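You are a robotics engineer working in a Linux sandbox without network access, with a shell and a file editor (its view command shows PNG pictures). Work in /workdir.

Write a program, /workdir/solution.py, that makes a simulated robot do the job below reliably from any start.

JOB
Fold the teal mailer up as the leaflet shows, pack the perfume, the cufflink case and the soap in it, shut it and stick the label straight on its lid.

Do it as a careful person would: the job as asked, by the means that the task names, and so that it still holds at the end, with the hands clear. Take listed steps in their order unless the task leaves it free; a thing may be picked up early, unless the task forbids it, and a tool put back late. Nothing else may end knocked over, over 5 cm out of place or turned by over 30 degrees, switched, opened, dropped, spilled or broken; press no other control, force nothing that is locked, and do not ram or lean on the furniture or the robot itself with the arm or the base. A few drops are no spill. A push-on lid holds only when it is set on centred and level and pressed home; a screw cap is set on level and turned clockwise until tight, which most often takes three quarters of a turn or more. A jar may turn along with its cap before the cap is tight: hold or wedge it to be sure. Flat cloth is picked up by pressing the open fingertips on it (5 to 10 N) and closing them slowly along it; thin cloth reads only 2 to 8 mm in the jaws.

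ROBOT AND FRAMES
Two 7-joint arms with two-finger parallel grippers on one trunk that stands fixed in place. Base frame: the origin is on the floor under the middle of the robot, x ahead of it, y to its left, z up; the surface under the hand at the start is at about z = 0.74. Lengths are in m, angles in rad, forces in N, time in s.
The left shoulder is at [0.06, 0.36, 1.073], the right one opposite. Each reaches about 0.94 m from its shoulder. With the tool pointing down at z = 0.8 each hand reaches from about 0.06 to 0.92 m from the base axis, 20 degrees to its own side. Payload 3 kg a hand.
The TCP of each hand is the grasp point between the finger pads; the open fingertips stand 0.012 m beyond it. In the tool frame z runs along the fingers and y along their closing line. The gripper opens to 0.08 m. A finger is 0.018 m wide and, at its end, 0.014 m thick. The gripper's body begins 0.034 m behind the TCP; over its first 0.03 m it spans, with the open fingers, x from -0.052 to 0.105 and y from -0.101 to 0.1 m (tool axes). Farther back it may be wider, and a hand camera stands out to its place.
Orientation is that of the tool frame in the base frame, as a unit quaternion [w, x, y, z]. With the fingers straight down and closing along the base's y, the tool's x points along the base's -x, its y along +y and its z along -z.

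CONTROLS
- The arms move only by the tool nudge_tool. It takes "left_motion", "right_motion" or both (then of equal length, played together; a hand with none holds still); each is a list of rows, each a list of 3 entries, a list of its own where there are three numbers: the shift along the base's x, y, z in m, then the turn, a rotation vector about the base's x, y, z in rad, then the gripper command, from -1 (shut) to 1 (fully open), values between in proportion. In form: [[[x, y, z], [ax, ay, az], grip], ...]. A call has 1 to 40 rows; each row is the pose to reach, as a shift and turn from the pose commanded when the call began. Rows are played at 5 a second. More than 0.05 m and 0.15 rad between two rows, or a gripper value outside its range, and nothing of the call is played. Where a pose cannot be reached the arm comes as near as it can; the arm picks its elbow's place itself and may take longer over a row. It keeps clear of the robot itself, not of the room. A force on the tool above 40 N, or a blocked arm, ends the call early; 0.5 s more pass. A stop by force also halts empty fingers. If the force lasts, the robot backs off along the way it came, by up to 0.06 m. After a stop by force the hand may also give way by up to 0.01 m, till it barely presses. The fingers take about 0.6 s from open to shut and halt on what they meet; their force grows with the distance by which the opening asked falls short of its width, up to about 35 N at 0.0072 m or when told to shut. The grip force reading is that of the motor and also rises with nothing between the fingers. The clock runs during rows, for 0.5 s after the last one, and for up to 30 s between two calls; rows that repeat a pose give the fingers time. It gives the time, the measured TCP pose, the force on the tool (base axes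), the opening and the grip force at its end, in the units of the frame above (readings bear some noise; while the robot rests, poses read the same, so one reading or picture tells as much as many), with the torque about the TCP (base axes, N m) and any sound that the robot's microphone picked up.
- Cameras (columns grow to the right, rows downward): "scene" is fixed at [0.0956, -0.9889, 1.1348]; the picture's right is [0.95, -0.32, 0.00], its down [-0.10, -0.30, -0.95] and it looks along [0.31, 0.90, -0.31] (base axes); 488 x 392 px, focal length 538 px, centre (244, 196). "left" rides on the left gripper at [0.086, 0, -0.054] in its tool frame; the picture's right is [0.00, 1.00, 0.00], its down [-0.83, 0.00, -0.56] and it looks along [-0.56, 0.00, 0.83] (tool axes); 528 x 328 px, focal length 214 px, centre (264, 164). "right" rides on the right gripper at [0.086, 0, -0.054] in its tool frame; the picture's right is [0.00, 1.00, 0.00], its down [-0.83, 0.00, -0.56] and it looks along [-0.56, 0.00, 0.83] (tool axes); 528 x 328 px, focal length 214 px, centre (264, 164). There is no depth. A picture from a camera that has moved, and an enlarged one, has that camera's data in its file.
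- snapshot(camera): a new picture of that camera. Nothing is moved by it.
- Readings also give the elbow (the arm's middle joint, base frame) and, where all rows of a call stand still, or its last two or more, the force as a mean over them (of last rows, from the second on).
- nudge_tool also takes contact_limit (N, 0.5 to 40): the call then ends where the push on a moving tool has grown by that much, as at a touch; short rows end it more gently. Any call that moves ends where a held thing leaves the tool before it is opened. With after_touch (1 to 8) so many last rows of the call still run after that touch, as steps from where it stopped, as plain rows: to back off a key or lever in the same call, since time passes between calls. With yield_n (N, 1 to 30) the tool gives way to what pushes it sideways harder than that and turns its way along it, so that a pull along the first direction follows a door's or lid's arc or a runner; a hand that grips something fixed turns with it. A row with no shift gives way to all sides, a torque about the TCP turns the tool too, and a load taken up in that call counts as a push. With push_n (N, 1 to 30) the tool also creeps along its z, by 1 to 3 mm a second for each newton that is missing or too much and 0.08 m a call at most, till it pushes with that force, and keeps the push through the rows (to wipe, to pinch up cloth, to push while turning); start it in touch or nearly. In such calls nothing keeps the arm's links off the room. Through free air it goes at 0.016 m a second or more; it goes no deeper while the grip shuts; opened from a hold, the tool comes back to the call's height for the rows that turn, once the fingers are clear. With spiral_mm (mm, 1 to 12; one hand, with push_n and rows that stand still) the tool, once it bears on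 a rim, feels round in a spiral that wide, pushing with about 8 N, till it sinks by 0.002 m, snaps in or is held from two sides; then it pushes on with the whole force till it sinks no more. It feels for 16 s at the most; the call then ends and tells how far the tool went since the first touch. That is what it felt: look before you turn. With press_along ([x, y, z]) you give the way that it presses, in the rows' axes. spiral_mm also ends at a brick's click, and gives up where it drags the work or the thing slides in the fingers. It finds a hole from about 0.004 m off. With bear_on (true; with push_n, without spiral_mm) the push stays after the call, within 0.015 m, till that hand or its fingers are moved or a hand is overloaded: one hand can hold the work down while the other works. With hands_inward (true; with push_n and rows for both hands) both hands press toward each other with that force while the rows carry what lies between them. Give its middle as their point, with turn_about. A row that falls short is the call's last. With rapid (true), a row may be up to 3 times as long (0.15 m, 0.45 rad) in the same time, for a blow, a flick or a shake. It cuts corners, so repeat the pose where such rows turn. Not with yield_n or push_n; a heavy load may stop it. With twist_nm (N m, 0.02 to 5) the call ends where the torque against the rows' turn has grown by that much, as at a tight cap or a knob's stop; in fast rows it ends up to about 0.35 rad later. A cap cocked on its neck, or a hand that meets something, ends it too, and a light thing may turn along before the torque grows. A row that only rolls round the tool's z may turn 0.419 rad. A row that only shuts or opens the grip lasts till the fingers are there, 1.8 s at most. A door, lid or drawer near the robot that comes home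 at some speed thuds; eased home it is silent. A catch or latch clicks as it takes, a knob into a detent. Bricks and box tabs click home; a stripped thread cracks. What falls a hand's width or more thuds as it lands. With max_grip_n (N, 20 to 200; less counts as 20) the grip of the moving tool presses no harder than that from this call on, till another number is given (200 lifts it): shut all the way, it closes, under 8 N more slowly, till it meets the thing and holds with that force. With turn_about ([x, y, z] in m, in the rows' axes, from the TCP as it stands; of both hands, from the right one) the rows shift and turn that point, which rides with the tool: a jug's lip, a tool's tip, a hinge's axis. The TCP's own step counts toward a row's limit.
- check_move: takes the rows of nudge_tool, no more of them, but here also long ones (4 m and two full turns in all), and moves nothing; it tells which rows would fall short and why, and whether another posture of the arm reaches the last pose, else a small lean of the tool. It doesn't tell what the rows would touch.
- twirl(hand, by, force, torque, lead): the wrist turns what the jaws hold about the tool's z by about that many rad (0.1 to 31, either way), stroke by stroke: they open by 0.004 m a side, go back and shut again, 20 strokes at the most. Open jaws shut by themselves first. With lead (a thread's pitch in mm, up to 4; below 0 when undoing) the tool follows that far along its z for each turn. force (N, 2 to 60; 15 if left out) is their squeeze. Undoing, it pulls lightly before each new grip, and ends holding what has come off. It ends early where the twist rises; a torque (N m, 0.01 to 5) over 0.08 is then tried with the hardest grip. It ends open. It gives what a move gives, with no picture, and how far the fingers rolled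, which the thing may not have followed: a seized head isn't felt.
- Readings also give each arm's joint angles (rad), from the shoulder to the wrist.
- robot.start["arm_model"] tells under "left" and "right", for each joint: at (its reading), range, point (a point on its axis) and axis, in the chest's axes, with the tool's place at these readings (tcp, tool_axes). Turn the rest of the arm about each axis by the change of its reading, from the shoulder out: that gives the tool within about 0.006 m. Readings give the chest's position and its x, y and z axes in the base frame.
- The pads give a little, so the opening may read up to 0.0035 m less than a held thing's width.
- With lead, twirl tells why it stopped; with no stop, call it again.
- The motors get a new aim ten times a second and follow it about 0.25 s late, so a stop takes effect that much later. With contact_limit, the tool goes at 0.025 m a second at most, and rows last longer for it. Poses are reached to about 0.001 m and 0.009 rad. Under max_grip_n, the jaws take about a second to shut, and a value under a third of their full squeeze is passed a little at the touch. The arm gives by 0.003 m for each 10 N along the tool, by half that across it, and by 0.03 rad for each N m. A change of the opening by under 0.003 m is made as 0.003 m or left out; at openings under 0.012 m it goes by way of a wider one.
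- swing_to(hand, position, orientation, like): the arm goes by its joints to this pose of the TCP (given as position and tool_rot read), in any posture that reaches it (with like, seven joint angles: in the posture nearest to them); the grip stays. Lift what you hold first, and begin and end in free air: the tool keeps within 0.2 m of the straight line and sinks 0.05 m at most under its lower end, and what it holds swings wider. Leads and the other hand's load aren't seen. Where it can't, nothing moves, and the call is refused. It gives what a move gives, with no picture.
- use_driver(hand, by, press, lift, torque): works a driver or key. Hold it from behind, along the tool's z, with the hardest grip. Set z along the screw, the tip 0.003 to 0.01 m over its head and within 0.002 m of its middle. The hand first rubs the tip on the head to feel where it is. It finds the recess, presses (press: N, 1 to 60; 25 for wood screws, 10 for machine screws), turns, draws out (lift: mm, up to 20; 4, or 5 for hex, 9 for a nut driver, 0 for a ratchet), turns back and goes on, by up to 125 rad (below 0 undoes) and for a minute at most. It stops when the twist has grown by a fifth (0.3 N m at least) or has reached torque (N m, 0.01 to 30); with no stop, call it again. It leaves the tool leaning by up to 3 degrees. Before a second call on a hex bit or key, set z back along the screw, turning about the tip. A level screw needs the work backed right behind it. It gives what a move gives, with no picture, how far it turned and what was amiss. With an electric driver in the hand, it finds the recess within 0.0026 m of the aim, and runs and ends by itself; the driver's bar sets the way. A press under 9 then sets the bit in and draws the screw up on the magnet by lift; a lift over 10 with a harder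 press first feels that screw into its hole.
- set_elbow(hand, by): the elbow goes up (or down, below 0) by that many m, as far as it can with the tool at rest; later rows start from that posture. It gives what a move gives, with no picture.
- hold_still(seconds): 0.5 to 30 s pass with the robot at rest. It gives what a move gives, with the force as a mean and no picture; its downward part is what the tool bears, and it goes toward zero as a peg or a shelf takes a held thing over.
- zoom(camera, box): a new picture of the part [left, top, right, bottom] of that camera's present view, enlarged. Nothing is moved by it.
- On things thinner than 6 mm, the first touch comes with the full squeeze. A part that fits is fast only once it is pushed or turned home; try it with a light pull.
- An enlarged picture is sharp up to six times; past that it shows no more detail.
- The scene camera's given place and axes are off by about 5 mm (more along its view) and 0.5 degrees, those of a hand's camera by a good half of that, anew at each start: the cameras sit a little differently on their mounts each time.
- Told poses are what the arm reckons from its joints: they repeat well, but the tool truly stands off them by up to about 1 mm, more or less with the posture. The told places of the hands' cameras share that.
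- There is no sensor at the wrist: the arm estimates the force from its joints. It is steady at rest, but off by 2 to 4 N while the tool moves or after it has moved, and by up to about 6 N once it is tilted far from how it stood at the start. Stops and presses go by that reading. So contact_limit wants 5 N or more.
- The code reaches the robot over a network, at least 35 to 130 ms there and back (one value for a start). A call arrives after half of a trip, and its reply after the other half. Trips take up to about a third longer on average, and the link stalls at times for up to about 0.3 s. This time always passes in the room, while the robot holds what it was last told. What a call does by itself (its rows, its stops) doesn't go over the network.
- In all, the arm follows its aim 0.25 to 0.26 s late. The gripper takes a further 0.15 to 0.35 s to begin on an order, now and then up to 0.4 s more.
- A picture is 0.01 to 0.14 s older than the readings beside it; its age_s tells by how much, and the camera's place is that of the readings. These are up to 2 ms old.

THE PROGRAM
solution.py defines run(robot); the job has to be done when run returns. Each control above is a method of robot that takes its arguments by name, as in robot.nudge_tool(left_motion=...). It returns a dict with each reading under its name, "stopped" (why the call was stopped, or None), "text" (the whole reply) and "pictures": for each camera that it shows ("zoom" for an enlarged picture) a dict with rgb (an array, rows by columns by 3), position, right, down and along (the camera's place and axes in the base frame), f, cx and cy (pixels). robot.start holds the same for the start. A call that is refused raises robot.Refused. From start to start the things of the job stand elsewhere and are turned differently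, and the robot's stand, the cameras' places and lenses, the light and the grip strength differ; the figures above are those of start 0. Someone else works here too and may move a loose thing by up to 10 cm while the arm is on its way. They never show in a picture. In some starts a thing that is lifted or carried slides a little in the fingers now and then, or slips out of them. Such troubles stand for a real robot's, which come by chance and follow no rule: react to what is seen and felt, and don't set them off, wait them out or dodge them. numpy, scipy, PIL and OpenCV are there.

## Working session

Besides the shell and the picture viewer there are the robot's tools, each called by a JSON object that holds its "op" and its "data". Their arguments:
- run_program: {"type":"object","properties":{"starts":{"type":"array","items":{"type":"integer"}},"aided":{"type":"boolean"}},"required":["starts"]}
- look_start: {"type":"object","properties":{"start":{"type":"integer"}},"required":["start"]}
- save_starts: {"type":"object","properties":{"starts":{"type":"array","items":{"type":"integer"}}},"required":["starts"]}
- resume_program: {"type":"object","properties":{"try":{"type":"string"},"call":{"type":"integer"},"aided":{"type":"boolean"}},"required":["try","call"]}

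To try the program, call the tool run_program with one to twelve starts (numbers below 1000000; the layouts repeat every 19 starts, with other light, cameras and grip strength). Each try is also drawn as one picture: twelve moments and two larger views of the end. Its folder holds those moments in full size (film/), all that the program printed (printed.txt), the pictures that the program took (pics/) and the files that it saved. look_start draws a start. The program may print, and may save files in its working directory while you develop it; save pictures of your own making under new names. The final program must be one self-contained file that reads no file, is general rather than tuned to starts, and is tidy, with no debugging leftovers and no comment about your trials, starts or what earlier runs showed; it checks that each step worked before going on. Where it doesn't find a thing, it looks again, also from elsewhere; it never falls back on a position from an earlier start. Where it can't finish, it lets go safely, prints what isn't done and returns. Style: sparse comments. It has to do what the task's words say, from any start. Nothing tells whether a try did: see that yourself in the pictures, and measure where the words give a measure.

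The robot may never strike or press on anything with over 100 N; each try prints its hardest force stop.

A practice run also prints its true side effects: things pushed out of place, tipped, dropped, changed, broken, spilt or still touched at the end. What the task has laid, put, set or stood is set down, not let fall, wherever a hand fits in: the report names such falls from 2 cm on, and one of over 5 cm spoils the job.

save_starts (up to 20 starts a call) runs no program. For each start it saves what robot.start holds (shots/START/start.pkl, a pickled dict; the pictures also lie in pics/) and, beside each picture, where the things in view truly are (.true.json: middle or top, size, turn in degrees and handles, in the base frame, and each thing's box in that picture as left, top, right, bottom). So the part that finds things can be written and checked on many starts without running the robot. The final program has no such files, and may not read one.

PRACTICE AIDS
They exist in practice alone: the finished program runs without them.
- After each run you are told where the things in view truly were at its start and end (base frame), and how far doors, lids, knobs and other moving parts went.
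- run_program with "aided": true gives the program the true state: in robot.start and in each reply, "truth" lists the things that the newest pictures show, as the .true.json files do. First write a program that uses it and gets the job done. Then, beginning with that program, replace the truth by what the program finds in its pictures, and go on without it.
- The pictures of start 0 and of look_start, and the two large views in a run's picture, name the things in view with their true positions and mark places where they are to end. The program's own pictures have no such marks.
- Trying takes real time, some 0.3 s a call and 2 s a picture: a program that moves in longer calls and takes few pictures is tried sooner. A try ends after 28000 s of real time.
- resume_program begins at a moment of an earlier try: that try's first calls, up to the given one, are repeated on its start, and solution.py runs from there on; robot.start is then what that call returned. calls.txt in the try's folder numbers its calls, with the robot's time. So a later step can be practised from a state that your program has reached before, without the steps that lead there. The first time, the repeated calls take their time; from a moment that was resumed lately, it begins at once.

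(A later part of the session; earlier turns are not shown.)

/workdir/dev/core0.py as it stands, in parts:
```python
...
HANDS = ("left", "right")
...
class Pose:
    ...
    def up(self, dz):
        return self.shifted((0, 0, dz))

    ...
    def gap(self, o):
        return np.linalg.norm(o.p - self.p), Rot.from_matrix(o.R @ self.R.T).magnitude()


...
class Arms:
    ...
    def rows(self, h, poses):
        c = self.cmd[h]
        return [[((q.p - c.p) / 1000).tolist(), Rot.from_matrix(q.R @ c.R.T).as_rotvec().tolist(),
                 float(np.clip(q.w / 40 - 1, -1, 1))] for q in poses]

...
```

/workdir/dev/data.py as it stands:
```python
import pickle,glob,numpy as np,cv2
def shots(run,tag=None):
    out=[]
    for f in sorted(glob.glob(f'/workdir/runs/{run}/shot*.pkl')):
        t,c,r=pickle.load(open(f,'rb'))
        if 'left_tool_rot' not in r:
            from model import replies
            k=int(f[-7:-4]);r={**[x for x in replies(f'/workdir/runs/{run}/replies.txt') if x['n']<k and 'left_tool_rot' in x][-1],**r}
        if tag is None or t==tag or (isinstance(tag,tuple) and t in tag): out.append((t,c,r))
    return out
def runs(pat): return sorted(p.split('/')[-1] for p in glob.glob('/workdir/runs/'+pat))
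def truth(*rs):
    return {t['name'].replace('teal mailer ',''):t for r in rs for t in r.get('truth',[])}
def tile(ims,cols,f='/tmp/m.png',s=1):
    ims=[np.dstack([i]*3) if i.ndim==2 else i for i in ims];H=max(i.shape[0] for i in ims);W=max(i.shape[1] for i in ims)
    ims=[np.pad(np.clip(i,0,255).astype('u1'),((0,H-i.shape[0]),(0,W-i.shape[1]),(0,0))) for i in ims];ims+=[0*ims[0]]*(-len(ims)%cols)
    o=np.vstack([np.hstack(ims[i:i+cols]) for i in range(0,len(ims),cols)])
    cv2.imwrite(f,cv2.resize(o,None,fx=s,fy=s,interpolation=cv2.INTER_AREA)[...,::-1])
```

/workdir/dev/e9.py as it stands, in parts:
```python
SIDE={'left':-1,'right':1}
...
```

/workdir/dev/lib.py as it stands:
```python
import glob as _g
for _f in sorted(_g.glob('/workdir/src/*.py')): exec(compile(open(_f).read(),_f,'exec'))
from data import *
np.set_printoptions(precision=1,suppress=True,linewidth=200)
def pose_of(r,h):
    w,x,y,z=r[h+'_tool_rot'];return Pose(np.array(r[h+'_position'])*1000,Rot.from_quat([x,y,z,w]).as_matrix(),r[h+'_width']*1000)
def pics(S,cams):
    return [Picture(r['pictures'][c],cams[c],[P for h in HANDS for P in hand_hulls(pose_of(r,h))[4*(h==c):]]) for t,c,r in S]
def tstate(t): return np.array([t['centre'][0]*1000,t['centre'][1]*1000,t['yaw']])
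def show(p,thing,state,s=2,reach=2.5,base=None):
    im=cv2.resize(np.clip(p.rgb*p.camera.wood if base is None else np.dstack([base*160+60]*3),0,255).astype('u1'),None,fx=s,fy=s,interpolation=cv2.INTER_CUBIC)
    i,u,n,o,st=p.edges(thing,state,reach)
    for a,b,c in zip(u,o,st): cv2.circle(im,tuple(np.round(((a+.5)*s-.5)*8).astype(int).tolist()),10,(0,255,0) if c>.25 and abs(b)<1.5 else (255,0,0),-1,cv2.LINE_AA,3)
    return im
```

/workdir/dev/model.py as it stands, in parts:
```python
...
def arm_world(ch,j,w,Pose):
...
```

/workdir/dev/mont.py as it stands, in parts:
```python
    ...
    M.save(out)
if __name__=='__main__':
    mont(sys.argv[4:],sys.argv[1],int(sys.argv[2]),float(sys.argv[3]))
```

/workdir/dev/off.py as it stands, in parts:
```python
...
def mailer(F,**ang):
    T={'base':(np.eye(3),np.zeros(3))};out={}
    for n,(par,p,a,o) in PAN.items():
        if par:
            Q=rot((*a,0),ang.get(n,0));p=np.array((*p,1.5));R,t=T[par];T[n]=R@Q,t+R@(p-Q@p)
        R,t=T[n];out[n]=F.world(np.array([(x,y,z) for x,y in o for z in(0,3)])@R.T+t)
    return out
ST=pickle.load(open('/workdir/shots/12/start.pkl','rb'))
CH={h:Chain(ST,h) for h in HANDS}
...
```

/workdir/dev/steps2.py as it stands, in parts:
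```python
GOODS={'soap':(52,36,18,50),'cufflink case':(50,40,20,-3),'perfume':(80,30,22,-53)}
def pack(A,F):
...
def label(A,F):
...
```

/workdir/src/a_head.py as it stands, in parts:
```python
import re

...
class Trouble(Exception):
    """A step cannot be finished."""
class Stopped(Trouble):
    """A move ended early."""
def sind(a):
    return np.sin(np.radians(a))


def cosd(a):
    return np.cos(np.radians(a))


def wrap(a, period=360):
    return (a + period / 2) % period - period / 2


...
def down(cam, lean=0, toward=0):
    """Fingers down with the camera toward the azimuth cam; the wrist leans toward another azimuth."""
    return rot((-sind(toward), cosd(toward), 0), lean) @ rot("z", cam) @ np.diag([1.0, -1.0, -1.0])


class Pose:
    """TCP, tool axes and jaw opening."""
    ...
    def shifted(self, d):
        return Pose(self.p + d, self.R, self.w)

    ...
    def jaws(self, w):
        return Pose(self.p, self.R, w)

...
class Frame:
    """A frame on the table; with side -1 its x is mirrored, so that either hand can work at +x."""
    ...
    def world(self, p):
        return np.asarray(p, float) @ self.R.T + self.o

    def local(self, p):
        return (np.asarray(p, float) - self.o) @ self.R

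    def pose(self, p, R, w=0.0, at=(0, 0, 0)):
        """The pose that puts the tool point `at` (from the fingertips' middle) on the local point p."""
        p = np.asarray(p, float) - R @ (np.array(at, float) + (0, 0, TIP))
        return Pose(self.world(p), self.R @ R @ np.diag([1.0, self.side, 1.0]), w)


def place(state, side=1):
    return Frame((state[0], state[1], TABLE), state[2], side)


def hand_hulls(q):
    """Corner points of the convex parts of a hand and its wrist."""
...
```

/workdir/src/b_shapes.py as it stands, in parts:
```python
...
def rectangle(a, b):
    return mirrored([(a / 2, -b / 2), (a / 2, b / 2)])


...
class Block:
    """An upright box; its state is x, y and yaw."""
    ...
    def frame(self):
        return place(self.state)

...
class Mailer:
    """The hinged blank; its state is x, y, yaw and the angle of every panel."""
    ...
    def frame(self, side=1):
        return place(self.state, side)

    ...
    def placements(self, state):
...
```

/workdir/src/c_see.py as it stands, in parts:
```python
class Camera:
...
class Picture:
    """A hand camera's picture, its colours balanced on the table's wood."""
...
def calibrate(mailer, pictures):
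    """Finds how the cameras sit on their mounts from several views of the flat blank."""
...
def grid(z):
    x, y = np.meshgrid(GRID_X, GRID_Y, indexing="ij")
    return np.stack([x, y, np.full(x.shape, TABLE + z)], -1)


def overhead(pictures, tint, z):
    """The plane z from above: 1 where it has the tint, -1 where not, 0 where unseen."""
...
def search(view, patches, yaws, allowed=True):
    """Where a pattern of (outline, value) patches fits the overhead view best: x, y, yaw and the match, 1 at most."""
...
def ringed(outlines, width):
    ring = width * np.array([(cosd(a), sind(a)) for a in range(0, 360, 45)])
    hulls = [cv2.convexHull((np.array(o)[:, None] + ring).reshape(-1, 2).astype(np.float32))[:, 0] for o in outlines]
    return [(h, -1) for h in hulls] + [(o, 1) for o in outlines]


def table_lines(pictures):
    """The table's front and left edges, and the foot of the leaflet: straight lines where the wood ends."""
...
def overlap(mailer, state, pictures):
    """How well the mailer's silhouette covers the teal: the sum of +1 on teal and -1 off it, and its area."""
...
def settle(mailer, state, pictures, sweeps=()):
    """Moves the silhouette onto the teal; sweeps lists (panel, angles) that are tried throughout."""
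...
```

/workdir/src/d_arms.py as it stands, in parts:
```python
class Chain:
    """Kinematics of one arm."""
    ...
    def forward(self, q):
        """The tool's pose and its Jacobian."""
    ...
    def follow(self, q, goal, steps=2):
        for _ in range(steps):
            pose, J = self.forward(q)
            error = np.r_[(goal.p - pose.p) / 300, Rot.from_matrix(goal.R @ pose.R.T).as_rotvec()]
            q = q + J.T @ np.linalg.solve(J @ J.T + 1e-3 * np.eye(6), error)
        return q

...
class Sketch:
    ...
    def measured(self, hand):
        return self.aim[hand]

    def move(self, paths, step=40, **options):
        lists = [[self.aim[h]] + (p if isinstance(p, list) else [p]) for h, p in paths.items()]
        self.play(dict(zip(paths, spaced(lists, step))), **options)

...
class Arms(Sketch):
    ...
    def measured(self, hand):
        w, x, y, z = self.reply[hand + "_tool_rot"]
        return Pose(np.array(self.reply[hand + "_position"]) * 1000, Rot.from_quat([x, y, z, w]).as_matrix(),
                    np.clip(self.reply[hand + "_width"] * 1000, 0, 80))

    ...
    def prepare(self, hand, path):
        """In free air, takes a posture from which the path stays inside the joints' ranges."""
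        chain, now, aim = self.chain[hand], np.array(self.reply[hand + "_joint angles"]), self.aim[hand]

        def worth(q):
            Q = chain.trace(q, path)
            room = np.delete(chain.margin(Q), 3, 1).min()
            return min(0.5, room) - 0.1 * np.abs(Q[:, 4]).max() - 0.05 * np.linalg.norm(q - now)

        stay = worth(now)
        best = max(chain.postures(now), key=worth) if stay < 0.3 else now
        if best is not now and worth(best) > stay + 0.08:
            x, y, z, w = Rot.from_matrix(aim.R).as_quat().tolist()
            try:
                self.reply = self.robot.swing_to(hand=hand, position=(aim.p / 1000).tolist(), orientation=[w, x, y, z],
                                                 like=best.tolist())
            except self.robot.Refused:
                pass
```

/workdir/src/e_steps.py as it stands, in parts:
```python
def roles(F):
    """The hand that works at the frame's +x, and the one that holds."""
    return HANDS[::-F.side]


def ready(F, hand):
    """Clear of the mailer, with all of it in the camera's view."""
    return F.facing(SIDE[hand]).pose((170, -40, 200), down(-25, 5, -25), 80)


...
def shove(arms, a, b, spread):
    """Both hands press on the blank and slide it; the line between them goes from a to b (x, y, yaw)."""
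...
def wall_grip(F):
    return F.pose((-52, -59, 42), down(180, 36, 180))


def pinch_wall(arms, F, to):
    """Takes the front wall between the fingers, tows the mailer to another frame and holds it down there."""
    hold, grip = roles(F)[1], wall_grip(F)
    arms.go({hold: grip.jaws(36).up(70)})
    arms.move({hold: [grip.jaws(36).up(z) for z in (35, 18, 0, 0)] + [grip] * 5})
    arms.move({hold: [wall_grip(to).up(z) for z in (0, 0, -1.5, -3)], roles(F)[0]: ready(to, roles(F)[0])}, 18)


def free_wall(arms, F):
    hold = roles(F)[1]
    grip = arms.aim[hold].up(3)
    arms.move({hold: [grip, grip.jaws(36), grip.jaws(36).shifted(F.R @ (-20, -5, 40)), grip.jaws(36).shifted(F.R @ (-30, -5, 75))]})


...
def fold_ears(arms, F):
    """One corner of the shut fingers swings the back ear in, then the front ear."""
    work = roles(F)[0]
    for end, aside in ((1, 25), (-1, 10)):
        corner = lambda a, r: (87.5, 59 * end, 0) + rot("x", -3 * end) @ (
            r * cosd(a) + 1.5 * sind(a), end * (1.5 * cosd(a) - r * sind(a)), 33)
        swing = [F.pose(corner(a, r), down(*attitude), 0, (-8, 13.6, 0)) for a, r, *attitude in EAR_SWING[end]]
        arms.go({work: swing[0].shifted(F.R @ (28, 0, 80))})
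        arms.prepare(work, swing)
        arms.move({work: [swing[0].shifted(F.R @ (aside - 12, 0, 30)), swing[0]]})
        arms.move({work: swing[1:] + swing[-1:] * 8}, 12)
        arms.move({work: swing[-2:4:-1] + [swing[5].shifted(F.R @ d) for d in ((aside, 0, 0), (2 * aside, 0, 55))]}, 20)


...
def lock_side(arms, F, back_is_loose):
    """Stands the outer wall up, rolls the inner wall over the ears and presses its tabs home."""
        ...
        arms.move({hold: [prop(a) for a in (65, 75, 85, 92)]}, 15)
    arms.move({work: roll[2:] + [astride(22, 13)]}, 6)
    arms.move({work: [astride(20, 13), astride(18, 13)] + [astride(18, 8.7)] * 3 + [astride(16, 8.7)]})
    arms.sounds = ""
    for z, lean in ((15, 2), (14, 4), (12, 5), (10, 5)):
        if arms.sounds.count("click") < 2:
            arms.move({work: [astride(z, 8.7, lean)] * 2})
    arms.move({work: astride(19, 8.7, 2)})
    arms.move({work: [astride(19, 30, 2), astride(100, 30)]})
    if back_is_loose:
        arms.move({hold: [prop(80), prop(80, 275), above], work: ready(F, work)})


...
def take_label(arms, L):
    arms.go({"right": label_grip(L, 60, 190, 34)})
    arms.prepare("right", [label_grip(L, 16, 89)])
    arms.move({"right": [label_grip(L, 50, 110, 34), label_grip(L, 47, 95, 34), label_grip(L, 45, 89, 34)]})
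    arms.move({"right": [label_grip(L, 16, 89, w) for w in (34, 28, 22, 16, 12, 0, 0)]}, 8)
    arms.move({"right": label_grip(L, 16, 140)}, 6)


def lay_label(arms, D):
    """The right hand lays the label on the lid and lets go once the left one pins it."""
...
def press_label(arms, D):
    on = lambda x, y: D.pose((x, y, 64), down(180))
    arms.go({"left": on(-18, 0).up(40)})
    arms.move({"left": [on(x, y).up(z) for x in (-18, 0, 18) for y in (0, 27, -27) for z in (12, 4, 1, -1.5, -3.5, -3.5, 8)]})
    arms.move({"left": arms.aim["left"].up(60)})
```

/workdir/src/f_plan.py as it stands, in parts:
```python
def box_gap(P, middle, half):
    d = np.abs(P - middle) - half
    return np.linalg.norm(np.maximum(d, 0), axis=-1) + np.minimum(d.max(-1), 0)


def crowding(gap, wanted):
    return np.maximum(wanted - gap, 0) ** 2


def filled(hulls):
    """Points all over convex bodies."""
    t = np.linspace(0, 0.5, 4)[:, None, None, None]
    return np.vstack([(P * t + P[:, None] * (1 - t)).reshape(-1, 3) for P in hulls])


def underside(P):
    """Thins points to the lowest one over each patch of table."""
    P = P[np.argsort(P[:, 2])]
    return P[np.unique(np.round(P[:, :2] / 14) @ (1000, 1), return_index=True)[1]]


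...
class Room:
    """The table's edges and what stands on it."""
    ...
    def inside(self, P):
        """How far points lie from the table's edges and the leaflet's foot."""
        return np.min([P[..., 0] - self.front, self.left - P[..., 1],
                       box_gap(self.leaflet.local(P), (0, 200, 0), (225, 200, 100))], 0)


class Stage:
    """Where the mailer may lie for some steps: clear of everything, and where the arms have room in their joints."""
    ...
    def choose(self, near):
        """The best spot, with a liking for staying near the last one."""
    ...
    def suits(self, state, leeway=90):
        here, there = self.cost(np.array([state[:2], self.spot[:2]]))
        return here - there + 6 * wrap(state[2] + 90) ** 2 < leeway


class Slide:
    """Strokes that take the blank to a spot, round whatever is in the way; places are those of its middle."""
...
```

```bash
cd /workdir; python3 - <<'E'
s=open('src/e_steps.py').read()
s=s.replace('''    arms.move({work: [astride(19, 30, 2), astride(100, 30)]})
''','''    arms.move({work: [astride(19, 24, 2), astride(22, 30)] + [F.pose((62, -2, z), down(-90), 80) for z in (24, 40, 100)]}, 15)
''')
open('src/e_steps.py','w').write(s)
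E
cat > src/g_job.py <<'E'


class Good(Block):
    """One of the things to pack, with its place in the mailer and how far off its middle it is gripped."""

    def __init__(self, name, tint, size, berth, offset=0):
        super().__init__(name, tint, size)
        self.berth, self.offset = berth, offset

    def width(self, cam):
        return self.size[1 - round(cam / 90) % 2]

    def grip(self, state, cam, tips=None):
        z = self.size[2] - 12 if tips is None else tips
        return place(state).pose((0, 0, z), down(cam, 3, cam), self.width(cam) + 18, (-self.offset, 0, 0))


class Job:
    def __init__(self, robot):
        self.robot, self.arms, self.cameras = robot, Arms(robot), {h: Camera() for h in HANDS}
        self.mailer, self.label = Mailer(), Block("label", "white", (56, 84, 0), 75)
        self.goods = [Good("perfume", "pink", (80, 30, 22), (-36, 2, 90)),
                      Good("cufflink case", "black", (50, 40, 20), (23, 19, 0), 10),
                      Good("soap", "yellow", (52, 36, 18), (23, -23, 0))]
        self.room, self.stages, self.pinching = None, {}, None

    # Seeing

    def picture(self, hand):
        hulls = [P for h in HANDS for P in hand_hulls(self.arms.measured(h))[4 * (h == hand):]]
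        return Picture(self.robot.snapshot(camera=hand)["pictures"][hand], self.cameras[hand], hulls)

    def views(self, poses):
        self.arms.go(poses)
        return [self.picture(h) for h in poses]

    def lookout(self, hand, ahead=460, aside=240, cam=-90, lean=10):
        return place((0, 0, -90), SIDE[hand]).pose((aside, ahead, 340), down(cam, lean, 90), 80)

    def find(self, block, pictures, allowed=True):
        view = overhead(pictures, block.tint, block.foot + 0.6 * block.size[2])
        state, match = search(view, ringed([rectangle(*block.size[:2])], 12), range(-180, 0, 6), allowed)
        if match < 0.3:
            return False
        state, share = fit(block, state, pictures)
        if share > 0.45:
            block.state = state
        return share > 0.45

    def survey(self):
        outline = ringed([p[3] for p in self.mailer.panels.values()], 25)
        for ahead, aside in ((460, 240), (380, 290), (520, 200), (440, 260)):
            for camera in self.cameras.values():
                camera.mount = np.zeros(6)
            wide = self.views({h: self.lookout(h, ahead, aside) for h in HANDS})
            across = self.views({h: self.lookout(h, ahead + 20, aside, 0, 0) for h in HANDS})
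            self.mailer.state[:3], match = search(overhead(across, "teal", CARD), outline, range(-180, 180, 4))
            if match < 0.4:
                continue
            near = self.views({h: ready(self.stand(), h) for h in HANDS})
            if calibrate(self.mailer, wide + across + near) < 0.65:
                continue
            *lines, match = table_lines(wide + across)
            if match > 0.25 and self.find(self.label, wide[1:], grid(0)[..., 0] < lines[0] + 480):
                self.room = Room(*lines, self.label)
                if all([self.find(good, wide[:1], self.room.inside(grid(0)) > 10) for good in self.goods]):
                    return
        raise Trouble("the mailer, the goods and the label were not all found")

    def stand(self):
        """Where the mailer's frame would be if the blank were turned about its middle to face the robot."""
        return Frame(self.mailer.frame().world((0, 50, 0)) - (50, 0, 0), -90)

    def look(self, **expected):
        """Measures the mailer with the free hands' cameras; expected gives the panels that have just been folded."""
        m, free = self.mailer, [h for h in HANDS if h != self.pinching]
        for name, angle in expected.items():
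            m[name] = angle
        loose = [0, 1, 2] + [i for name, i in m.index.items() if name != "base" and "top" not in name]
        for higher in (0, 0, 90, 0):
            stand = self.stand()
            pictures = self.views({h: ready(stand, h).up(higher) for h in free})
            state = settle(m, m.state, pictures, [(name, range(0, 121, 15)) for name in expected])
            state, share = fit(m, state, pictures, loose if state[3:].any() else loose[:3], (6, 4, 2.5))
            score, area = overlap(m, state, pictures)
            if share > 0.4 and score > 0.7 * area:
                m.state = state
                if not higher and np.linalg.norm(self.stand().o - stand.o) < 45:
                    return
        raise Trouble("the mailer cannot be made out")

    def sight(self, good):
        """Measures a good on the table from close above; looks round for it if it is not where it was."""
        allowed = self.room.inside(grid(0)) > 0
        for ahead, aside in ((460, 240), (380, 330), (520, 120), (420, 40), (460, 240)):
            was, cam = good.state, min((0, 90, 180, 270), key=lambda c: abs(wrap(good.state[2] + c - 170)))
            above = place(was).pose((10 * cosd(cam), 10 * sind(cam), 115), down(cam), 80)
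            if not self.find(good, self.views({"left": self.around(above)}), allowed):
                self.find(good, self.views({"left": self.lookout("left", ahead, aside)}), allowed)
            elif np.linalg.norm((good.state - was)[:2]) < 25:
                return
        raise Trouble(f"the {good.name} cannot be found")

    # Making room

    def plan(self):
        def body(angles):
            m = Mailer()
            m.state[2] = -90
            for name in m.panels:
                m[name] = angles.get(name, angles.get(name.split()[-1], 0))
            return m.rim(m.state)[0]

        def side(s):
            return [(lambda arms, F: pinch_wall(arms, F, F), s), (fold_ears, s), (curl_side, s),
                    (lambda arms, F: lock_side(arms, F, s < 0), s)]

        walls, box = {"front": 90, "back": 90}, {"front": 90, "back": 90, "ear": 90, "outer": 90, "top": 90, "inner": 90}
        half = walls | {"left " + name: 90 for name in ("front ear", "back ear", "outer", "top", "inner")}
        finish = [(fold_wing, 1), (fold_wing, -1), (shut_lid, -1), (lambda arms, F: lay_label(arms, label_place(F)), 1)]
        near = self.mailer.state
        for name, steps, angles, margin, reach, ideal in (
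                ("lift", [(lift_back, -1)], {}, 25, 475, (420, 0)),
                ("front", [(fold_front, -1)], {"back": 40}, 130, 640, (470, 0)),
                ("back", [(fold_back, -1)], {"back": 35, "front": 85}, 50, 535, (470, 0)),
                ("left", side(-1), walls | {"back": 62}, 70, 640, (520, 0)),
                ("right", side(1), half, 70, 640, (520, 20)),
                ("finish", finish, box, 70, 600, (500, 0))):
            self.stages[name] = Stage(self.room, steps, body(angles), margin, reach, ideal)
            near = self.stages[name].choose(near)

    def needed(self):
        """Points that the mailer and the hands will sweep low over the table."""
        slide, state = Slide(self.room, self.mailer, self.stages["lift"].spot, []), self.mailer.state.copy()
        P = [s.cloud + (*s.spot[:2], 0) for s in self.stages.values()]
        P.append(place(self.stages["finish"].spot).world(np.mgrid[-200:200:14, -110:110:14, :1].reshape(3, -1).T))
        for _ in range(8):
            if not self.stages["lift"].suits(state):
                way = slide.stroke(state)[-1] - state[:3]
                for _ in range(5):
                    state[:3] += np.r_[way[:2], wrap(way[2])] / 5
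                    P.append(self.mailer.rim(state)[0])
        P = underside(np.vstack(P))
        return P[P[:, 2] < TABLE + 45]

    def best_grip(self, good, state, cams):
        """The azimuth at which a good lying so is best gripped, and the room that the hand then has."""
        others = [g for g in self.goods if g is not good and not g.foot]
        rooms = [self.room.gap(filled(hand_hulls(good.grip(state, cam))), others).min() for cam in cams]
        return max(zip(cams, rooms), key=lambda c: min(c[1], 12) - 4 * (wrap(state[2] + c[0] - 165) / 100) ** 4)

    def clear_space(self):
        """Sets aside the goods that lie where the mailer or the hands have to go."""
        needed = self.needed()

        def room_at(good, state):
            return box_gap(place(state).local(needed), 0, np.multiply(good.size, (0.5, 0.5, 1))).min()

        def in_way(good):
            cams = np.array((-90, 90)) - good.berth[2]
            return room_at(good, good.state) < 22 or self.best_grip(good, good.state, cams)[1] < 8

        def cost(good, state):
            others, rim = [g for g in self.goods if g is not good], good.rim(state)[0]
            fingers = np.vstack(hand_hulls(good.grip(state, 180 - state[2])))
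            return (crowding(room_at(good, state), 45) + 3 * crowding(self.room.inside(rim).min(), 30)
                    + 3 * crowding(self.room.gap(np.vstack([rim, fingers]), others).min(), 30)
                    + 0.2 * np.linalg.norm((state - good.state)[:2]) + 0.02 * crowding(state[0], 340))

        for good in sorted(self.goods, key=lambda g: -g.state[1]):
            if in_way(good):
                states = [np.array((x, y, good.berth[2] - 90)) for x in np.arange(self.room.front + 45, 730, 20)
                          for y in np.arange(self.room.left - 42, 140, -20)]
                self.retry(f"the {good.name} is in the way", lambda: self.park(good, min(states, key=lambda s: cost(good, s))))

    def slide(self, name):
        stage, slide = self.stages[name], None
        for stroke in range(14):
            if stage.suits(self.mailer.state, 90 + 15 * stroke):
                return
            slide = slide or Slide(self.room, self.mailer, stage.spot, self.goods)
            *lines, self.mailer.state[:3] = slide.stroke(self.mailer.state)
            try:
                shove(self.arms, *lines)
            except Stopped:
                self.withdraw()
            self.look()
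        raise Trouble("the blank does not slide into place")

    def pinch(self, side, name):
        """Has the holding hand take the front wall and tow the mailer to a stage's spot."""
        F, stage = self.mailer.frame(side), self.stages[name]
        if not stage.suits(self.mailer.state, 20):
            self.mailer.state[:3] = stage.spot
        pinch_wall(self.arms, F, self.mailer.frame(side))
        self.pinching = roles(F)[1]
        self.look(front=90)
        grip = wall_grip(self.mailer.frame(side))
        if np.linalg.norm((grip.p - self.arms.aim[self.pinching].p)[:2]) > 12:
            raise Stopped("the front wall is not between the fingers")

    # Trying

    def withdraw(self):
        """Both hands let go and draw back."""
        self.pinching = None
        for hand in HANDS * 2:
            q = self.arms.aim[hand].jaws(min(80, self.arms.measured(hand).w + 24))
            if q.p[2] < TABLE + 190 or q.w < 80:
                back = q.shifted(-65 * q.R[:, 2])
                with suppress(Stopped):
                    self.arms.move({hand: [q, q, back, back.up(max(10, TABLE + 200 - back.p[2])).jaws(80)]}, 15)

    def retry(self, failure, attempt, tries=4):
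        for _ in range(tries):
            try:
                if attempt():
                    return
            except Stopped:
                self.withdraw()
                self.look()
        raise Trouble(failure)

    def fold(self, step, side, stage, expected, least, held=False):
        """Plays a step until the pictures show its panels folded at least so far."""
        m = self.mailer

        def attempt():
            if held and not self.pinching:
                self.pinch(side, stage)
            elif not held:
                self.bring(stage)
            try:
                step(self.arms, m.frame(side))
                if self.pinching and self.arms.aim[self.pinching].p[2] > TABLE + 80:
                    self.pinching = None
            except Stopped:
                self.withdraw()
            self.look(**expected)
            return all(m[name] >= least for name in expected)

        self.retry(f"the mailer's {' and '.join(expected)} would not fold", attempt)

    def bring(self, name):
        stage = self.stages[name]
        if self.mailer["front"] < 60:
            self.slide(name)
        elif not stage.suits(self.mailer.state) and self.mailer["lid"] < 20:
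            self.pinch(-1, name)
            free_wall(self.arms, self.mailer.frame(-1))
            self.pinching = None
            self.look()

    # The job

    def fold_up(self):
        self.survey()
        self.plan()
        self.clear_space()
        self.look()
        self.fold(lift_back, -1, "lift", {"back": 43}, 33)
        self.fold(fold_front, -1, "front", {"front": 85}, 75)
        self.fold(fold_back, -1, "back", {"back": 78}, 62)
        for hand, side in SIDE.items():
            self.fold(fold_ears, side, hand, {hand + " back ear": 73, hand + " front ear": 73}, 50, held=True)
            self.mailer[hand + " inner"] = 42
            self.fold(curl_side, side, hand, {hand + " outer": 36, hand + " inner": 42}, 20, held=True)
            self.fold(lambda arms, F: lock_side(arms, F, side < 0), side, hand,
                      {hand + " outer": 90, hand + " top": 85, hand + " inner": 95, "back": 90}, 75, held=True)

    def around(self, q):
        """The left hand's way to a pose, keeping its height until it is nearly there."""
        return [q.up(max(0, min(self.arms.aim["left"].p[2], TABLE + 215) - q.p[2])), q]

    def pick(self, good, cams):
        """Picks a good off the table, and gives the azimuth of the grip."""
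        self.sight(good)
        cam = self.best_grip(good, good.state, cams)[0]
        grip = good.grip(good.state, cam)
        self.arms.go({"left": grip.up(70)})
        self.arms.move({"left": [grip.up(z) for z in (38, 22, 16, 12, 9, 6, 3, 0, 0)]})
        self.arms.move({"left": grip.jaws(0)}, max_grip_n=25)
        self.check_grip(good, cam)
        return cam

    def check_grip(self, good, cam):
        if abs(self.arms.measured("left").w - good.width(cam) + 1) > 5:
            raise Stopped(f"the {good.name} is not between the fingers")

    def set_down(self, q, opening):
        self.arms.move({"left": [q.jaws(0).up(z) for z in (12, 6, 3, 1, 0)]}, 12, carrying=True)
        self.arms.move({"left": [q.jaws(opening)] * 2 + [q.jaws(opening).up(z) for z in (8, 25, 50, 85)]}, max_grip_n=200)

    def park(self, good, state):
        cam = self.pick(good, range(0, 360, 90 if good.size[0] < 60 else 180))
        state[2] = wrap(state[2] + cam - 150, 180) + 150 - cam
        goal = good.grip(state, cam).up(0.5)
        self.arms.go({"left": [self.arms.aim["left"].up(28), goal.jaws(0).up(28)]}, step=25, carrying=True)
        self.check_grip(good, cam)
        self.set_down(goal, good.width(cam) + 12)
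        good.state = state
        self.sight(good)
        return np.linalg.norm((good.state - state)[:2]) < 15

    def stow(self, good):
        self.bring("finish")
        cam = self.pick(good, np.array((-90, 90)) - good.berth[2])
        F, (x, y, yaw) = self.mailer.frame(), good.berth
        goal = good.grip(np.r_[F.world((x, y, 0))[:2], F.yaw + yaw], -90 - yaw, 21.5).jaws(0)
        beside = goal.shifted(F.R @ (-215 - x, -15, 0))
        self.arms.go({"left": [self.arms.aim["left"].up(28), beside.up(16), beside.up(62), goal.up(62)]}, step=25, carrying=True)
        self.check_grip(good, cam)
        self.set_down(goal, good.width(cam) + 5)
        self.arms.move({"left": beside.up(110).jaws(80)})
        self.look()
        return True

    def pack(self):
        for good in self.goods:
            self.retry(f"the {good.name} could not be packed", lambda: self.stow(good))
            good.foot = CARD

    def shut(self):
        for hand in HANDS[::-1]:
            self.fold(fold_wing, SIDE[hand], "finish", {hand + " wing": 91}, 75)
        self.mailer["tuck"] = 90
        self.fold(shut_lid, -1, "finish", {"lid": 90}, 84)

    def stick(self):
        above = self.label.frame().pose((0, 0, 190), down(-90), 80)
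        if not self.find(self.label, self.views({"right": above})):
            raise Trouble("the label cannot be found")
        take_label(self.arms, self.label.frame())
        lay_label(self.arms, label_place(self.mailer.frame()))
        press_label(self.arms, label_place(self.mailer.frame()))
        self.look()


def label_place(F):
    return Frame(F.world((30, 2, 0)), F.yaw)


def run(robot):
    job = Job(robot)
    parts = {"fold the mailer": job.fold_up, "pack it": job.pack, "shut it": job.shut, "label it": job.stick}
    for i, part in enumerate(parts.values()):
        try:
            part()
        except Trouble as trouble:
            job.withdraw()
            print(f"Not done: {', '.join(list(parts)[i:])} ({trouble}).")
            return
E
cat > /tmp/a.py <<'E'
from lib import *
T=truth(*[r for _,_,r in shots('063_start8')])
for n,t in T.items(): print(n,{k:v for k,v in t.items() if k!='name'} if n in('teal mailer','lid','right inner wall') or ('now' not in t) else '')
E
./py /tmp/a.py | cut -c1-330
```

```text
teal mailer {'centre': [0.363, -0.012, 0.741], 'size': [0.181, 0.118, 0.003], 'yaw': -117.0, 'tilt': 0, 'foot_top_z': [0.74, 0.743]}
perfume {'centre': [0.469, 0.31, 0.751], 'size': [0.08, 0.03, 0.022], 'yaw': 180.0, 'tilt': 0, 'foot_top_z': [0.74, 0.762]}
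inside {'top': [0.367, -0.014, 0.743], 'size': [0.137, 0.091], 'yaw': -117.0}
cufflink case {'centre': [0.588, 0.132, 0.75], 'size': [0.05, 0.04, 0.02], 'yaw': -137.0, 'tilt': 0, 'foot_top_z': [0.74, 0.76]}
soap {'centre': [0.365, 0.348, 0.749], 'size': [0.052, 0.036, 0.018], 'yaw': 104.0, 'tilt': 0, 'foot_top_z': [0.74, 0.758]}
label {'centre': [0.562, -0.42, 0.815], 'size': [0.056, 0.084, 0.0], 'yaw': -88.0, 'tilt': 0, 'foot_top_z': [0.814, 0.816]}
right lid wing 
left inner wall 
right back ear 
left wall top 
left outer wall 
lid {'centre': [0.521, -0.092, 0.741], 'moves': 'turns', 'axis': [-0.45, -0.89, 0.0], 'pivot': [0.47, -0.066, 0.741], 'now': -0.0, 'shut_open': [90.0, 0.0]}
left front ear 
tuck flap 
back wall 
right wall top 
right inner wall {'centre': [0.278, -0.181, 0.741], 'handles': [[0.268, -0.201, 0.741]], 'moves': 'turns', 'axis': [-0.89, 0.45, 0.0], 'pivot': [0.292, -0.154, 0.741], 'now': 0.0, 'shut_open': [90.0, 0.0]}
right outer wall 
left back ear 
front wall 
label feeder {'centre': [0.603, -0.419, 0.777], 'size': [0.12, 0.118, 0.075], 'yaw': -88.0, 'tilt': 0, 'foot_top_z': [0.74, 0.815]}
braid reel {'centre': [0.83, -0.52, 0.754], 'size': [0.08, 0.08, 0.028], 'yaw': -90.0, 'tilt': 0, 'foot_top_z': [0.74, 0.768]}
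leaflet {'centre': [0.76, 0.195, 0.873], 'size': [0.42, 0.193, 0.265], 'yaw': -98.0, 'tilt': 0, 'foot_top_z': [0.74, 1.005]}
left lid wing 
```

```bash
cd /workdir; sed -i 's/^import re$/import re\nfrom contextlib import suppress/' src/a_head.py
cat > dev/hooks.py <<'E'


# ---- dev hooks
import pickle as _pk, sys as _sys, time as _time, traceback as _tb, base64 as _b64
_TN={'front':'front wall','back':'back wall','lid':'lid','tuck':'tuck flap'}
for _h in HANDS:
    for _a,_b in(('front ear','front ear'),('back ear','back ear'),('outer','outer wall'),('top','wall top'),('inner','inner wall'),('wing','lid wing')): _TN[f'{_h} {_a}']=f'{_h} {_b}'
def _ab(n): return ''.join(w[0] for w in n.split()).upper() if n!='lid' else 'LID'
def _v(x,d=0): return ','.join(f'{a:.{d}f}' for a in np.ravel(x))
def _ts(t): return np.r_[np.array(t['centre'])*1000,t['yaw'],t['tilt']]
class _Done(Exception): pass
class _Rec:
    def __init__(s,r):
        s.r=r;s.start=r.start;s.Refused=r.Refused;s.n=_RESUME['n'] if _RESUME else 0;s.f=open('replies.txt','w');s.l=open('log.txt','w');s.T={};s.seen={};s.t=0;s.job=None;s.note(r.start)
    def log(s,*a): print(*a,file=s.l,flush=True)
    def note(s,o):
        s.T.update({t['name'].replace('teal mailer ',''):t for t in o.get('truth',[])});out=''
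        for n,t in s.T.items():
            v=np.array([t['now']]) if 'now' in t else _ts(t) if 'tilt' in t else None
            if v is not None and np.abs(v-s.seen.get(n,0)).max()>1.6: s.seen[n]=v;out+=f" {_ab(n) if 'now' in t else n.split()[-1]}={_v(v)}"
        return out
    def __getattr__(s,k):
        def f(**kw):
            fr=_sys._getframe(1)
            while fr.f_code.co_name in('play','move','go','views','picture','<listcomp>','g'): fr=fr.f_back
            where=f'{fr.f_code.co_name}+{fr.f_lineno-fr.f_code.co_firstlineno}'
            s.n+=1
            try: o=getattr(s.r,k)(**kw)
            except s.Refused as e: s.log(s.n,where,'!! REFUSED',k,e);raise
            s.f.write(f'== {s.n} {k}\n'+o.get('text','')+'\n');s.f.flush()
            if k=='snapshot':
                _pk.dump((where,kw['camera'],{**{a:b for a,b in s.job.arms.reply.items() if a!='pictures'},**o,'truth':list(s.T.values()),'job':_state(s.job)}),open(f'shot{s.n:03d}.pkl','wb'));d=s.note(o)
                if d: s.log(s.n,'shot',d)
            else:
                s.t=o['time_s'];x=' | '.join(l[:110] for l in o['text'].split('\n') if not l.startswith(('stops so far','time_s','left_','right_','chest','left joints allow','right joints allow')))
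                F=' '.join(f"{h[0]}F={_v(o[h+'_wrist_force'])}" for h in HANDS if np.linalg.norm(o[h+'_wrist_force'])>7)
                s.log(s.n,f'{s.t:.0f}s',where if k=='nudge_tool' else k,F,s.note(o),'!! '+x if x else '')
            return o
        return f
def _state(j):
    r=j.room
    return _pk.loads(_pk.dumps(dict(n=j.robot.n,cams={h:(c.mount,c.wood) for h,c in j.cameras.items()},mailer=j.mailer.state,blocks=[(b.state,b.foot,b.size) for b in j.goods+[j.label]],
        room=r and (r.front,r.left,np.r_[r.leaflet.o[:2],r.leaflet.yaw]),spots={k:s.spot for k,s in j.stages.items()},pinching=j.pinching,aim={h:(q.p,q.R,q.w) for h,q in j.arms.aim.items()})))
def _restore(j,S):
    for h,c in j.cameras.items(): c.mount,c.wood=S['cams'][h]
    j.mailer.state=S['mailer'].copy();j.pinching=S['pinching'];j.arms.aim={h:Pose(*q) for h,q in S['aim'].items()}
    for b,v in zip(j.goods+[j.label],S['blocks']): b.state,b.foot,b.size=v
    j.room=Room(*S['room'],j.label)
    if S['spots']:
        _plan(j)
        for k,s in S['spots'].items(): j.stages[k].spot=s
_plan=Job.plan;_U=dict(i=0,depth=0,trail=[]);_Q={}
def _unit(name):
    f=getattr(Job,name)
    def g(j,*a,**kw):
        R=j.robot;top=not _U['depth']
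        if top:
            _U['i']+=1
            if _RESUME and _U['i']<_RESUME['i']: return
            if _RESUME and _U['i']==_RESUME['i']: _restore(j,_RESUME)
            if _U['i']>_UNTIL: raise _Done()
            tag=getattr(a[0],'__name__',str(a[0])[:24]) if a else name;_U['tag']=f"{_U['i']}:{tag}"
            R.log(f"#### unit {_U['i']} {tag} call {R.n}");_pk.dump({**_state(j),'i':_U['i']},open(f"unit{_U['i']:02d}.pkl",'wb'))
        _U['depth']+=1;t0=_time.process_time()
        try: return f(j,*a,**kw)
        finally:
            _U['depth']-=1;T=R.T;m=j.mailer
            if name in('look','survey'):
                s=f"  >{name} {_v(m.state[:3])} share={_Q.get('fit',0):.2f} ov={_Q.get('overlap',0):.2f} cpu={_time.process_time()-t0:.1f}"
                if 'teal mailer' in T:
                    s+=' err='+_v(wrap(m.state[:3]-_ts(T['teal mailer'])[[0,1,3]]),1)+''.join(f" {_ab(b)}:{m[a]:.0f}/{T[b]['now']:.0f}" for a,b in _TN.items() if b in T and abs(m[a]-T[b]['now'])>5)
                else: s+=''.join(f' {_ab(b)}={m[a]:.0f}' for a,b in _TN.items() if abs(m[a])>3)
                R.log(s)
            if name=='survey' and j.room: R.log('  room',j.room.front,j.room.left,_v(_state(j)['room'][2]),f"cal={_Q['calibrate']:.2f} lines={_Q['table_lines']:.2f}",*[_v(c.mount,1) for c in j.cameras.values()])
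            if name=='plan': R.log('  spots',*[f'{k}:{_v(s.spot[:2])}({s.cost(s.spot[None,:2])[0]:.0f})' for k,s in j.stages.items()],f'cpu={_time.process_time()-t0:.1f}')
            if name=='find':
                b=a[0];R.log(f"  >find {b.name} {_v(b.state) if b.state is not None else ''} match={_Q['search']:.2f} share={_Q.get('fit',0):.2f}",_v(wrap(b.state-_ts(T[b.name])[[0,1,3]],180),1) if b.name in T and b.state is not None else '')
    setattr(Job,name,g)
for _n in('survey','plan','clear_space','look','fold','retry','stick','find'): _unit(_n)
def _spy(name):
    f=globals()[name]
    def g(*a,**kw):
        o=f(*a,**kw);_Q[name]=o[0]/o[1] if name=='overlap' else o[-1] if isinstance(o,tuple) else o;return o
    globals()[name]=g
for _n in('fit','overlap','search','calibrate','table_lines'): _spy(_n)
_run,_init=run,Job.__init__
def _init2(j,robot): _init(j,robot);robot.job=j
Job.__init__=_init2
def run(robot):
    R=_Rec(robot)
    def init(s,*a): R.log('  !!',type(s).__name__,str(a[0])[:70])
    Trouble.__init__=init
    try: _run(R)
    except _Done: pass
    except Exception: R.log(_tb.format_exc());print(_tb.format_exc()[-300:])
    print(_U.get('tag'),f't={R.t:.0f}')
E
cat > build <<'E'
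#!/usr/bin/env python3
"""./build [until] [run unit] -> dev solution.py ; ./build final"""
import sys,glob,pickle,base64,os
os.chdir('/workdir');a=sys.argv[1:]
s=''.join(open(f).read() for f in sorted(glob.glob('src/*.py')))
if a!=['final']:
    r='None'
    if len(a)>1:
        d=glob.glob(f'runs/{a[1]}')[0];b=open(f'{d}/unit{int(a[2]):02d}.pkl','rb').read();r=f'__import__("pickle").loads(__import__("base64").b64decode({base64.b64encode(b)!r}))';print(d,'call',pickle.loads(b)['n'])
    s+=f'\n_UNTIL={a[0] if a else 99}\n_RESUME={r}\n'+open('dev/hooks.py').read()
open('solution.py','w').write(s);compile(s,'s','exec')
E
chmod +x build; ./build 2
cat > /tmp/a.py <<'E'
from lib import *
import time
n='063_start30'
class R: start=pickle.load(open('shots/11/start.pkl','rb'))
j=Job(R);S=iter([pics(shots(n,t),j.cameras) for t in('v1','v2','v3')]);j.views=lambda p:next(S)
t=time.time();j.survey();print(time.time()-t,j.mailer.state[:3],j.room.front,j.room.left,[g.state for g in j.goods]);j.plan();print(time.time()-t,{k:(s.spot,len(s.cloud)) for k,s in j.stages.items()});print(len(j.needed()),time.time()-t)
E
./py /tmp/a.py
```

```text
0.6243538856506348 [ 422.3    6.1 -109.4] 296.0 552.0 [array([ 517.7,  285.7, -175.4]), array([ 401.5,  272.7, -111.9]), array([ 608. ,  197.9, -140.5])]
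1.6494369506835938 {'lift': (array([392.,   4., -90.]), 930), 'front': (array([462.,   0., -90.]), 726), 'back': (array([450.,   0., -90.]), 1017), 'left': (array([507.,   0., -90.]), 1233), 'right': (array([507.,   0., -90.]), 891), 'finish': (array([503.,  62., -90.]), 1454)}
976 2.1736137866973877
```

```bash
cd /workdir; cat > dev/layouts.py <<'E'
# mailer, perfume, case, soap, label, front, left, leaflet foot
L={0:((419,-301,7),(419,184,131),(527,257,150),(303,82,170),(382,-506,-86),196,500,(644,52,-84)),
1:((399,-193,-82),(403,169,-85),(504,202,-155),(653,77,6),(524,-479,-85),244,504,(728,153,-92)),
5:((403,-129,25),(445,190,85),(547,139,-161),(578,264,-14),(438,-490,-55),244,500,(706,120,-81)),
8:((363,-12,-117),(469,310,180),(588,132,-137),(365,348,104),(562,-420,-88),196,552,(670,208,-98)),
11:((422,6,-109),(517,285,5),(402,272,68),(607,198,39),(443,-446,-89),296,552,(716,212,-91)),
12:((519,13,-117),(721,167,149),(647,266,118),(458,368,159),(664,-324,-97),390,648,(900,163,-86)),
14:((436,-68,-176),(524,227,131),(607,119,-32),(415,246,44),(608,-464,-65),244,552,(747,188,-92)),
4:((533,30,-21),(394,252,-120),(685,363,-68),(533,372,-71),(535,-272,-118),296,552,(825,230,-90)),
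7:((482,49,-144),(485,337,55),(656,369,88),(350,300,0),(382,-283,-56),244,552,(722,270,-90)),
13:((384,46,-105),(350,379,-155),(492,363,98),(567,214,152),(528,-254,-112),196,600,(690,200,-85)),
16:((472,-152,128),(422,263,-171),(503,171,-146),(330,169,2),(401,-466,-124),196,552,(705,140,-88)),
2:((490,-272,72),(465,142,-93),(410,26,-59),(309,90,-34),(348,-549,-94),196,450,(740,-10,-90)),
18:((349,-145,-73),(404,208,-17),(525,199,-146),(571,321,76),(323,-536,-86),196,450,(680,0,-82))}
E
cat > dev/fake.py <<'E'
"""kinematic stand-in: joint limits, clearances, durations"""
from lib import *
import sys,model,collections
from layouts import L
class Fake:
    class Refused(Exception): pass
    def __init__(s):
        s.start=pickle.load(open('/workdir/shots/12/start.pkl','rb'));s.ch={h:Chain(s.start,h) for h in HANDS};s.q={h:s.ch[h].at for h in HANDS}
        s.p={h:s.ch[h].forward(s.q[h])[0].jaws(80) for h in HANDS};s.t=0;s.n=0;s.bad=collections.OrderedDict();s.start={**s.start,**s.reply()};s.held=0
        import core0;s.old={h:core0.Chain(s.start,h) for h in HANDS}
    def reply(s):
        r={'text':'','stopped':None}
        for h in HANDS:
            x,y,z,w=Rot.from_matrix(s.p[h].R).as_quat();r|={h+'_position':s.p[h].p/1000,h+'_tool_rot':[w,x,y,z],h+'_width':s.p[h].w/1000,h+'_wrist_force':[0,0,0],h+'_joint angles':s.q[h]}
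        return r
    def flag(s,where,what,v,lim):
        if v<lim: s.bad[where,what]=min(v,s.bad.get((where,what),1e9))
    def nudge_tool(s,**kw):
        fr=sys._getframe(1)
        while fr.f_code.co_name in('play','move','go','views','<listcomp>'): fr=fr.f_back
        where=f'{fr.f_code.co_name}+{fr.f_lineno-fr.f_code.co_firstlineno}'
        if where.startswith('look'): where='look@'+s.lastw
        else: s.lastw=where
        p0=dict(s.p);rows={h:kw[h+'_motion'] for h in HANDS if h+'_motion' in kw};s.n+=1;s.t+=.65;j=s.job
        for i in range(len(next(iter(rows.values())))):
            s.t+=.2
            for h,r in rows.items():
                q=Pose(p0[h].p+np.array(r[i][0])*1000,Rot.from_rotvec(r[i][1]).as_matrix()@p0[h].R,(r[i][2]+1)*40);assert (q.gap(s.p[h])<(50,.15)).all(),where
                s.p[h]=q;s.q[h]=s.ch[h].follow(s.q[h],q,3);m=s.ch[h].margin(s.q[h]);m[3]+=.1;s.flag(where,f'{h[0]} j{m.argmin()+1}',m.min()*100,8)
                s.flag(where,f'{h[0]} stretch',s.q[h][3]*100,65)
                if j.room:
                    P=filled(hand_hulls(q));s.flag(where,h[0]+' room',j.room.gap(P,[g for g in j.goods if not g.foot and g is not getattr(j,'cur',0)]).min(),10 if 'take_label' not in where else 0)
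                    s.flag(where,h[0]+' table',np.vstack(hand_hulls(q)[:4])[:,2].min()-740,4)
                    if 'go' in(sys._getframe(3).f_code.co_name,) or where.startswith(('stow','pick','set_down','shove+')):
                        m=j.mailer;T=m.placements(j.true);P=P[P[:,2]>752]
                        for (n,pn),(R,t) in zip(m.panels.items(),T):
                            o=np.array(pn[3]);s.flag(where,h[0]+' '+n,box_gap((P-t)@R,(*(o.max(0)+o.min(0))/2,1.5),(*(o.max(0)-o.min(0))/2,1.5)).min(),2 if 'set_down' in where else 7)
            if i%3==0:
                d=model.near(*[model.arm_world(s.old[h],s.q[h],s.p[h].w,Pose) for h in HANDS],45)
                if d: s.flag(where,'arms',d[0][0],45)
        return s.reply()
    def swing_to(s,hand,like,**kw): s.q[hand]=np.array(like);s.t+=4;s.swings+=1;return s.reply()
    swings=0
class J(Job):
    def survey(s):
        l=s.l;s.mailer.state[:3]=l[0];s.true=s.mailer.state.copy()
        for b,v in zip(s.goods+[s.label],l[1:5]): b.state=np.array(v,float)
        s.arms.go({h:s.lookout(h) for h in HANDS});s.arms.go({h:s.lookout(h,480,240,0,0) for h in HANDS});s.room=Room(*l[5:],s.label);s.look();s.trail=[]
    def picture(s,h): return None
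    def look(s,**e):
        for n,a in e.items(): s.mailer[n]=a
        if np.abs(s.true-s.mailer.state)[:3].max()>1: s.trail.append(','.join(f'{v:.0f}' for v in s.mailer.state[:3]))
        s.true=s.mailer.state.copy();s.arms.go({h:ready(s.stand(),h) for h in HANDS if h!=s.pinching})
    def find(s,b,*a): s.cur=b;return True
    def check_grip(s,*a): pass
    def park(s,g,st): s.trail.append(f'{g.name[:4]}>{st[0]:.0f},{st[1]:.0f}');r=super().park(g,st);s.cur=0;return r
if __name__=='__main__':
  for k in map(int,sys.argv[1:]):
    R=Fake();j=J(R);R.job=j;j.l=L[k];R.lastw=''
    try:
        for f in(j.fold_up,j.pack,j.shut,j.stick): f()
    except Trouble as e: print('TROUBLE',e)
    print(f'== {k} t={R.t:.0f} calls={R.n} swings={R.swings}',*[f'{n}:{s.spot[0]:.0f},{s.spot[1]:.0f}({s.cost(s.spot[None,:2])[0]:.0f})' for n,s in j.stages.items()]);print('  ',*j.trail)
    print('  ','; '.join(f'{w} {a} {v:.0f}' for (w,a),v in R.bad.items()),flush=True)
E
export OMP_NUM_THREADS=1 OPENBLAS_NUM_THREADS=1; time (./py dev/fake.py 11 0 > /tmp/f1 2>&1 & ./py dev/fake.py 12 13 > /tmp/f2 2>&1; wait); cat /tmp/f1 /tmp/f2
```

```text
TROUBLE the blank does not slide into place
== 11 t=162 calls=98 swings=0 lift:396,0(4) front:462,0(0) back:450,0(2) left:511,0(0) right:511,0(1) finish:523,50(12)
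   perf>521,370 cuff>361,310 soap>621,350 400,7,-112
   set_down+2 l j4 6; shove+3 arms 19; shove+7 arms 18; shove+8 arms 21; look@shove+8 l j1 -11; shove+2 l j1 -1; shove+3 l j1 -9; shove+7 l j1 -9; shove+8 l j1 -8; look@shove+8 r j1 -10; shove+2 r j1 -5; shove+3 r j1 -25; shove+7 r j1 -26; shove+8 r j1 -24
TROUBLE the blank does not slide into place
== 0 t=177 calls=98 swings=0 lift:319,-24(54) front:462,-4(0) back:372,-12(50) left:429,-4(42) right:471,-17(16) finish:446,8(16)
   cuff>521,338 perf>321,278 soap>341,378 392,-192,-15
   look@survey+3 r j4 6; park+4 l j4 4; set_down+1 l j4 6; set_down+2 l j4 -0; sight+6 l j4 -1; set_down+2 l j1 4; sight+6 l j1 -31; look@sight+6 l j3 -60; look@sight+6 r j4 6; shove+2 l j3 -472; shove+3 l j3 -426; shove+3 arms 18; shove+7 l j3 -415; shove+7 arms 17; shove+8 l j3 -431; look@shove+8 l j3 -471; look@shove+8 r j4 0; shove+2 r j4 7; shove+8 arms 19; look@shove+8 r j1 -21; look@shove+8 r j3 -17; shove+2 r j3 -15; shove+3 r j3 -15; shove+7 r j3 -16; shove+8 r j3 -14
== 12 t=562 calls=209 swings=2 lift:442,4(3) front:544,0(29) back:479,0(0) left:511,0(0) right:520,41(1) finish:487,16(2)
   cuff>715,286 perf>635,346 442,4,-90 544,0,-90 479,0,-90 511,0,-90 520,41,-90 487,16,-90
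   lift_back+13 l table 4; shove+7 l left wing 1; shove+7 r right wing 3; shove+8 l left wing 5; shove+8 r right wing 6; fold_front+5 arms 14; fold_front+6 arms 10; feel_edge+2 arms 11; feel_edge+4 arms 5; fold_front+8 arms 4; fold_front+9 arms 5; fold_front+11 arms 0; fold_front+13 arms 4; fold_ears+10 arms 28; fold_ears+11 arms 36; curl_side+11 arms 42; lock_side+31 arms 31; stow+6 l lid -0; stow+6 l left wing -1; stow+6 l tuck 1; set_down+1 l lid -0; set_down+1 arms 30; set_down+1 l right top 2; set_down+2 l lid -0; set_down+2 l right top 2; set_down+2 l tuck 0; stow+9 l lid 2; stow+9 l tuck 2; set_down+2 arms 37; shut_lid+16 arms 41; shut_lid+17 arms 36; shut_lid+19 arms 42; shut_lid+20 arms 36; shut_lid+22 arms 35; take_label+3 r room -10; take_label+4 r room -17; lay_label+3 r room -2; lay_label+6 arms 34; lay_label+7 arms 28; press_label+3 arms 42; press_label+4 arms 42
TROUBLE the blank does not slide into place
== 13 t=148 calls=90 swings=0 lift:376,12(10) front:429,28(11) back:425,66(21) left:482,62(17) right:442,111(52) finish:372,-135(132)
   cuff>501,438 soap>581,418 376,19,-98
   look@shove+8 r j1 -8; shove+2 r j1 -2; shove+3 r j1 -22; shove+7 r j1 -23; shove+8 r j1 -21; shove+3 l j3 -36; shove+7 l j3 -36; shove+8 l j3 -35; look@shove+8 l j3 -34; shove+2 l j3 -32
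real	0m38.540s
user	1m6.991s
sys	0m0.597s
```

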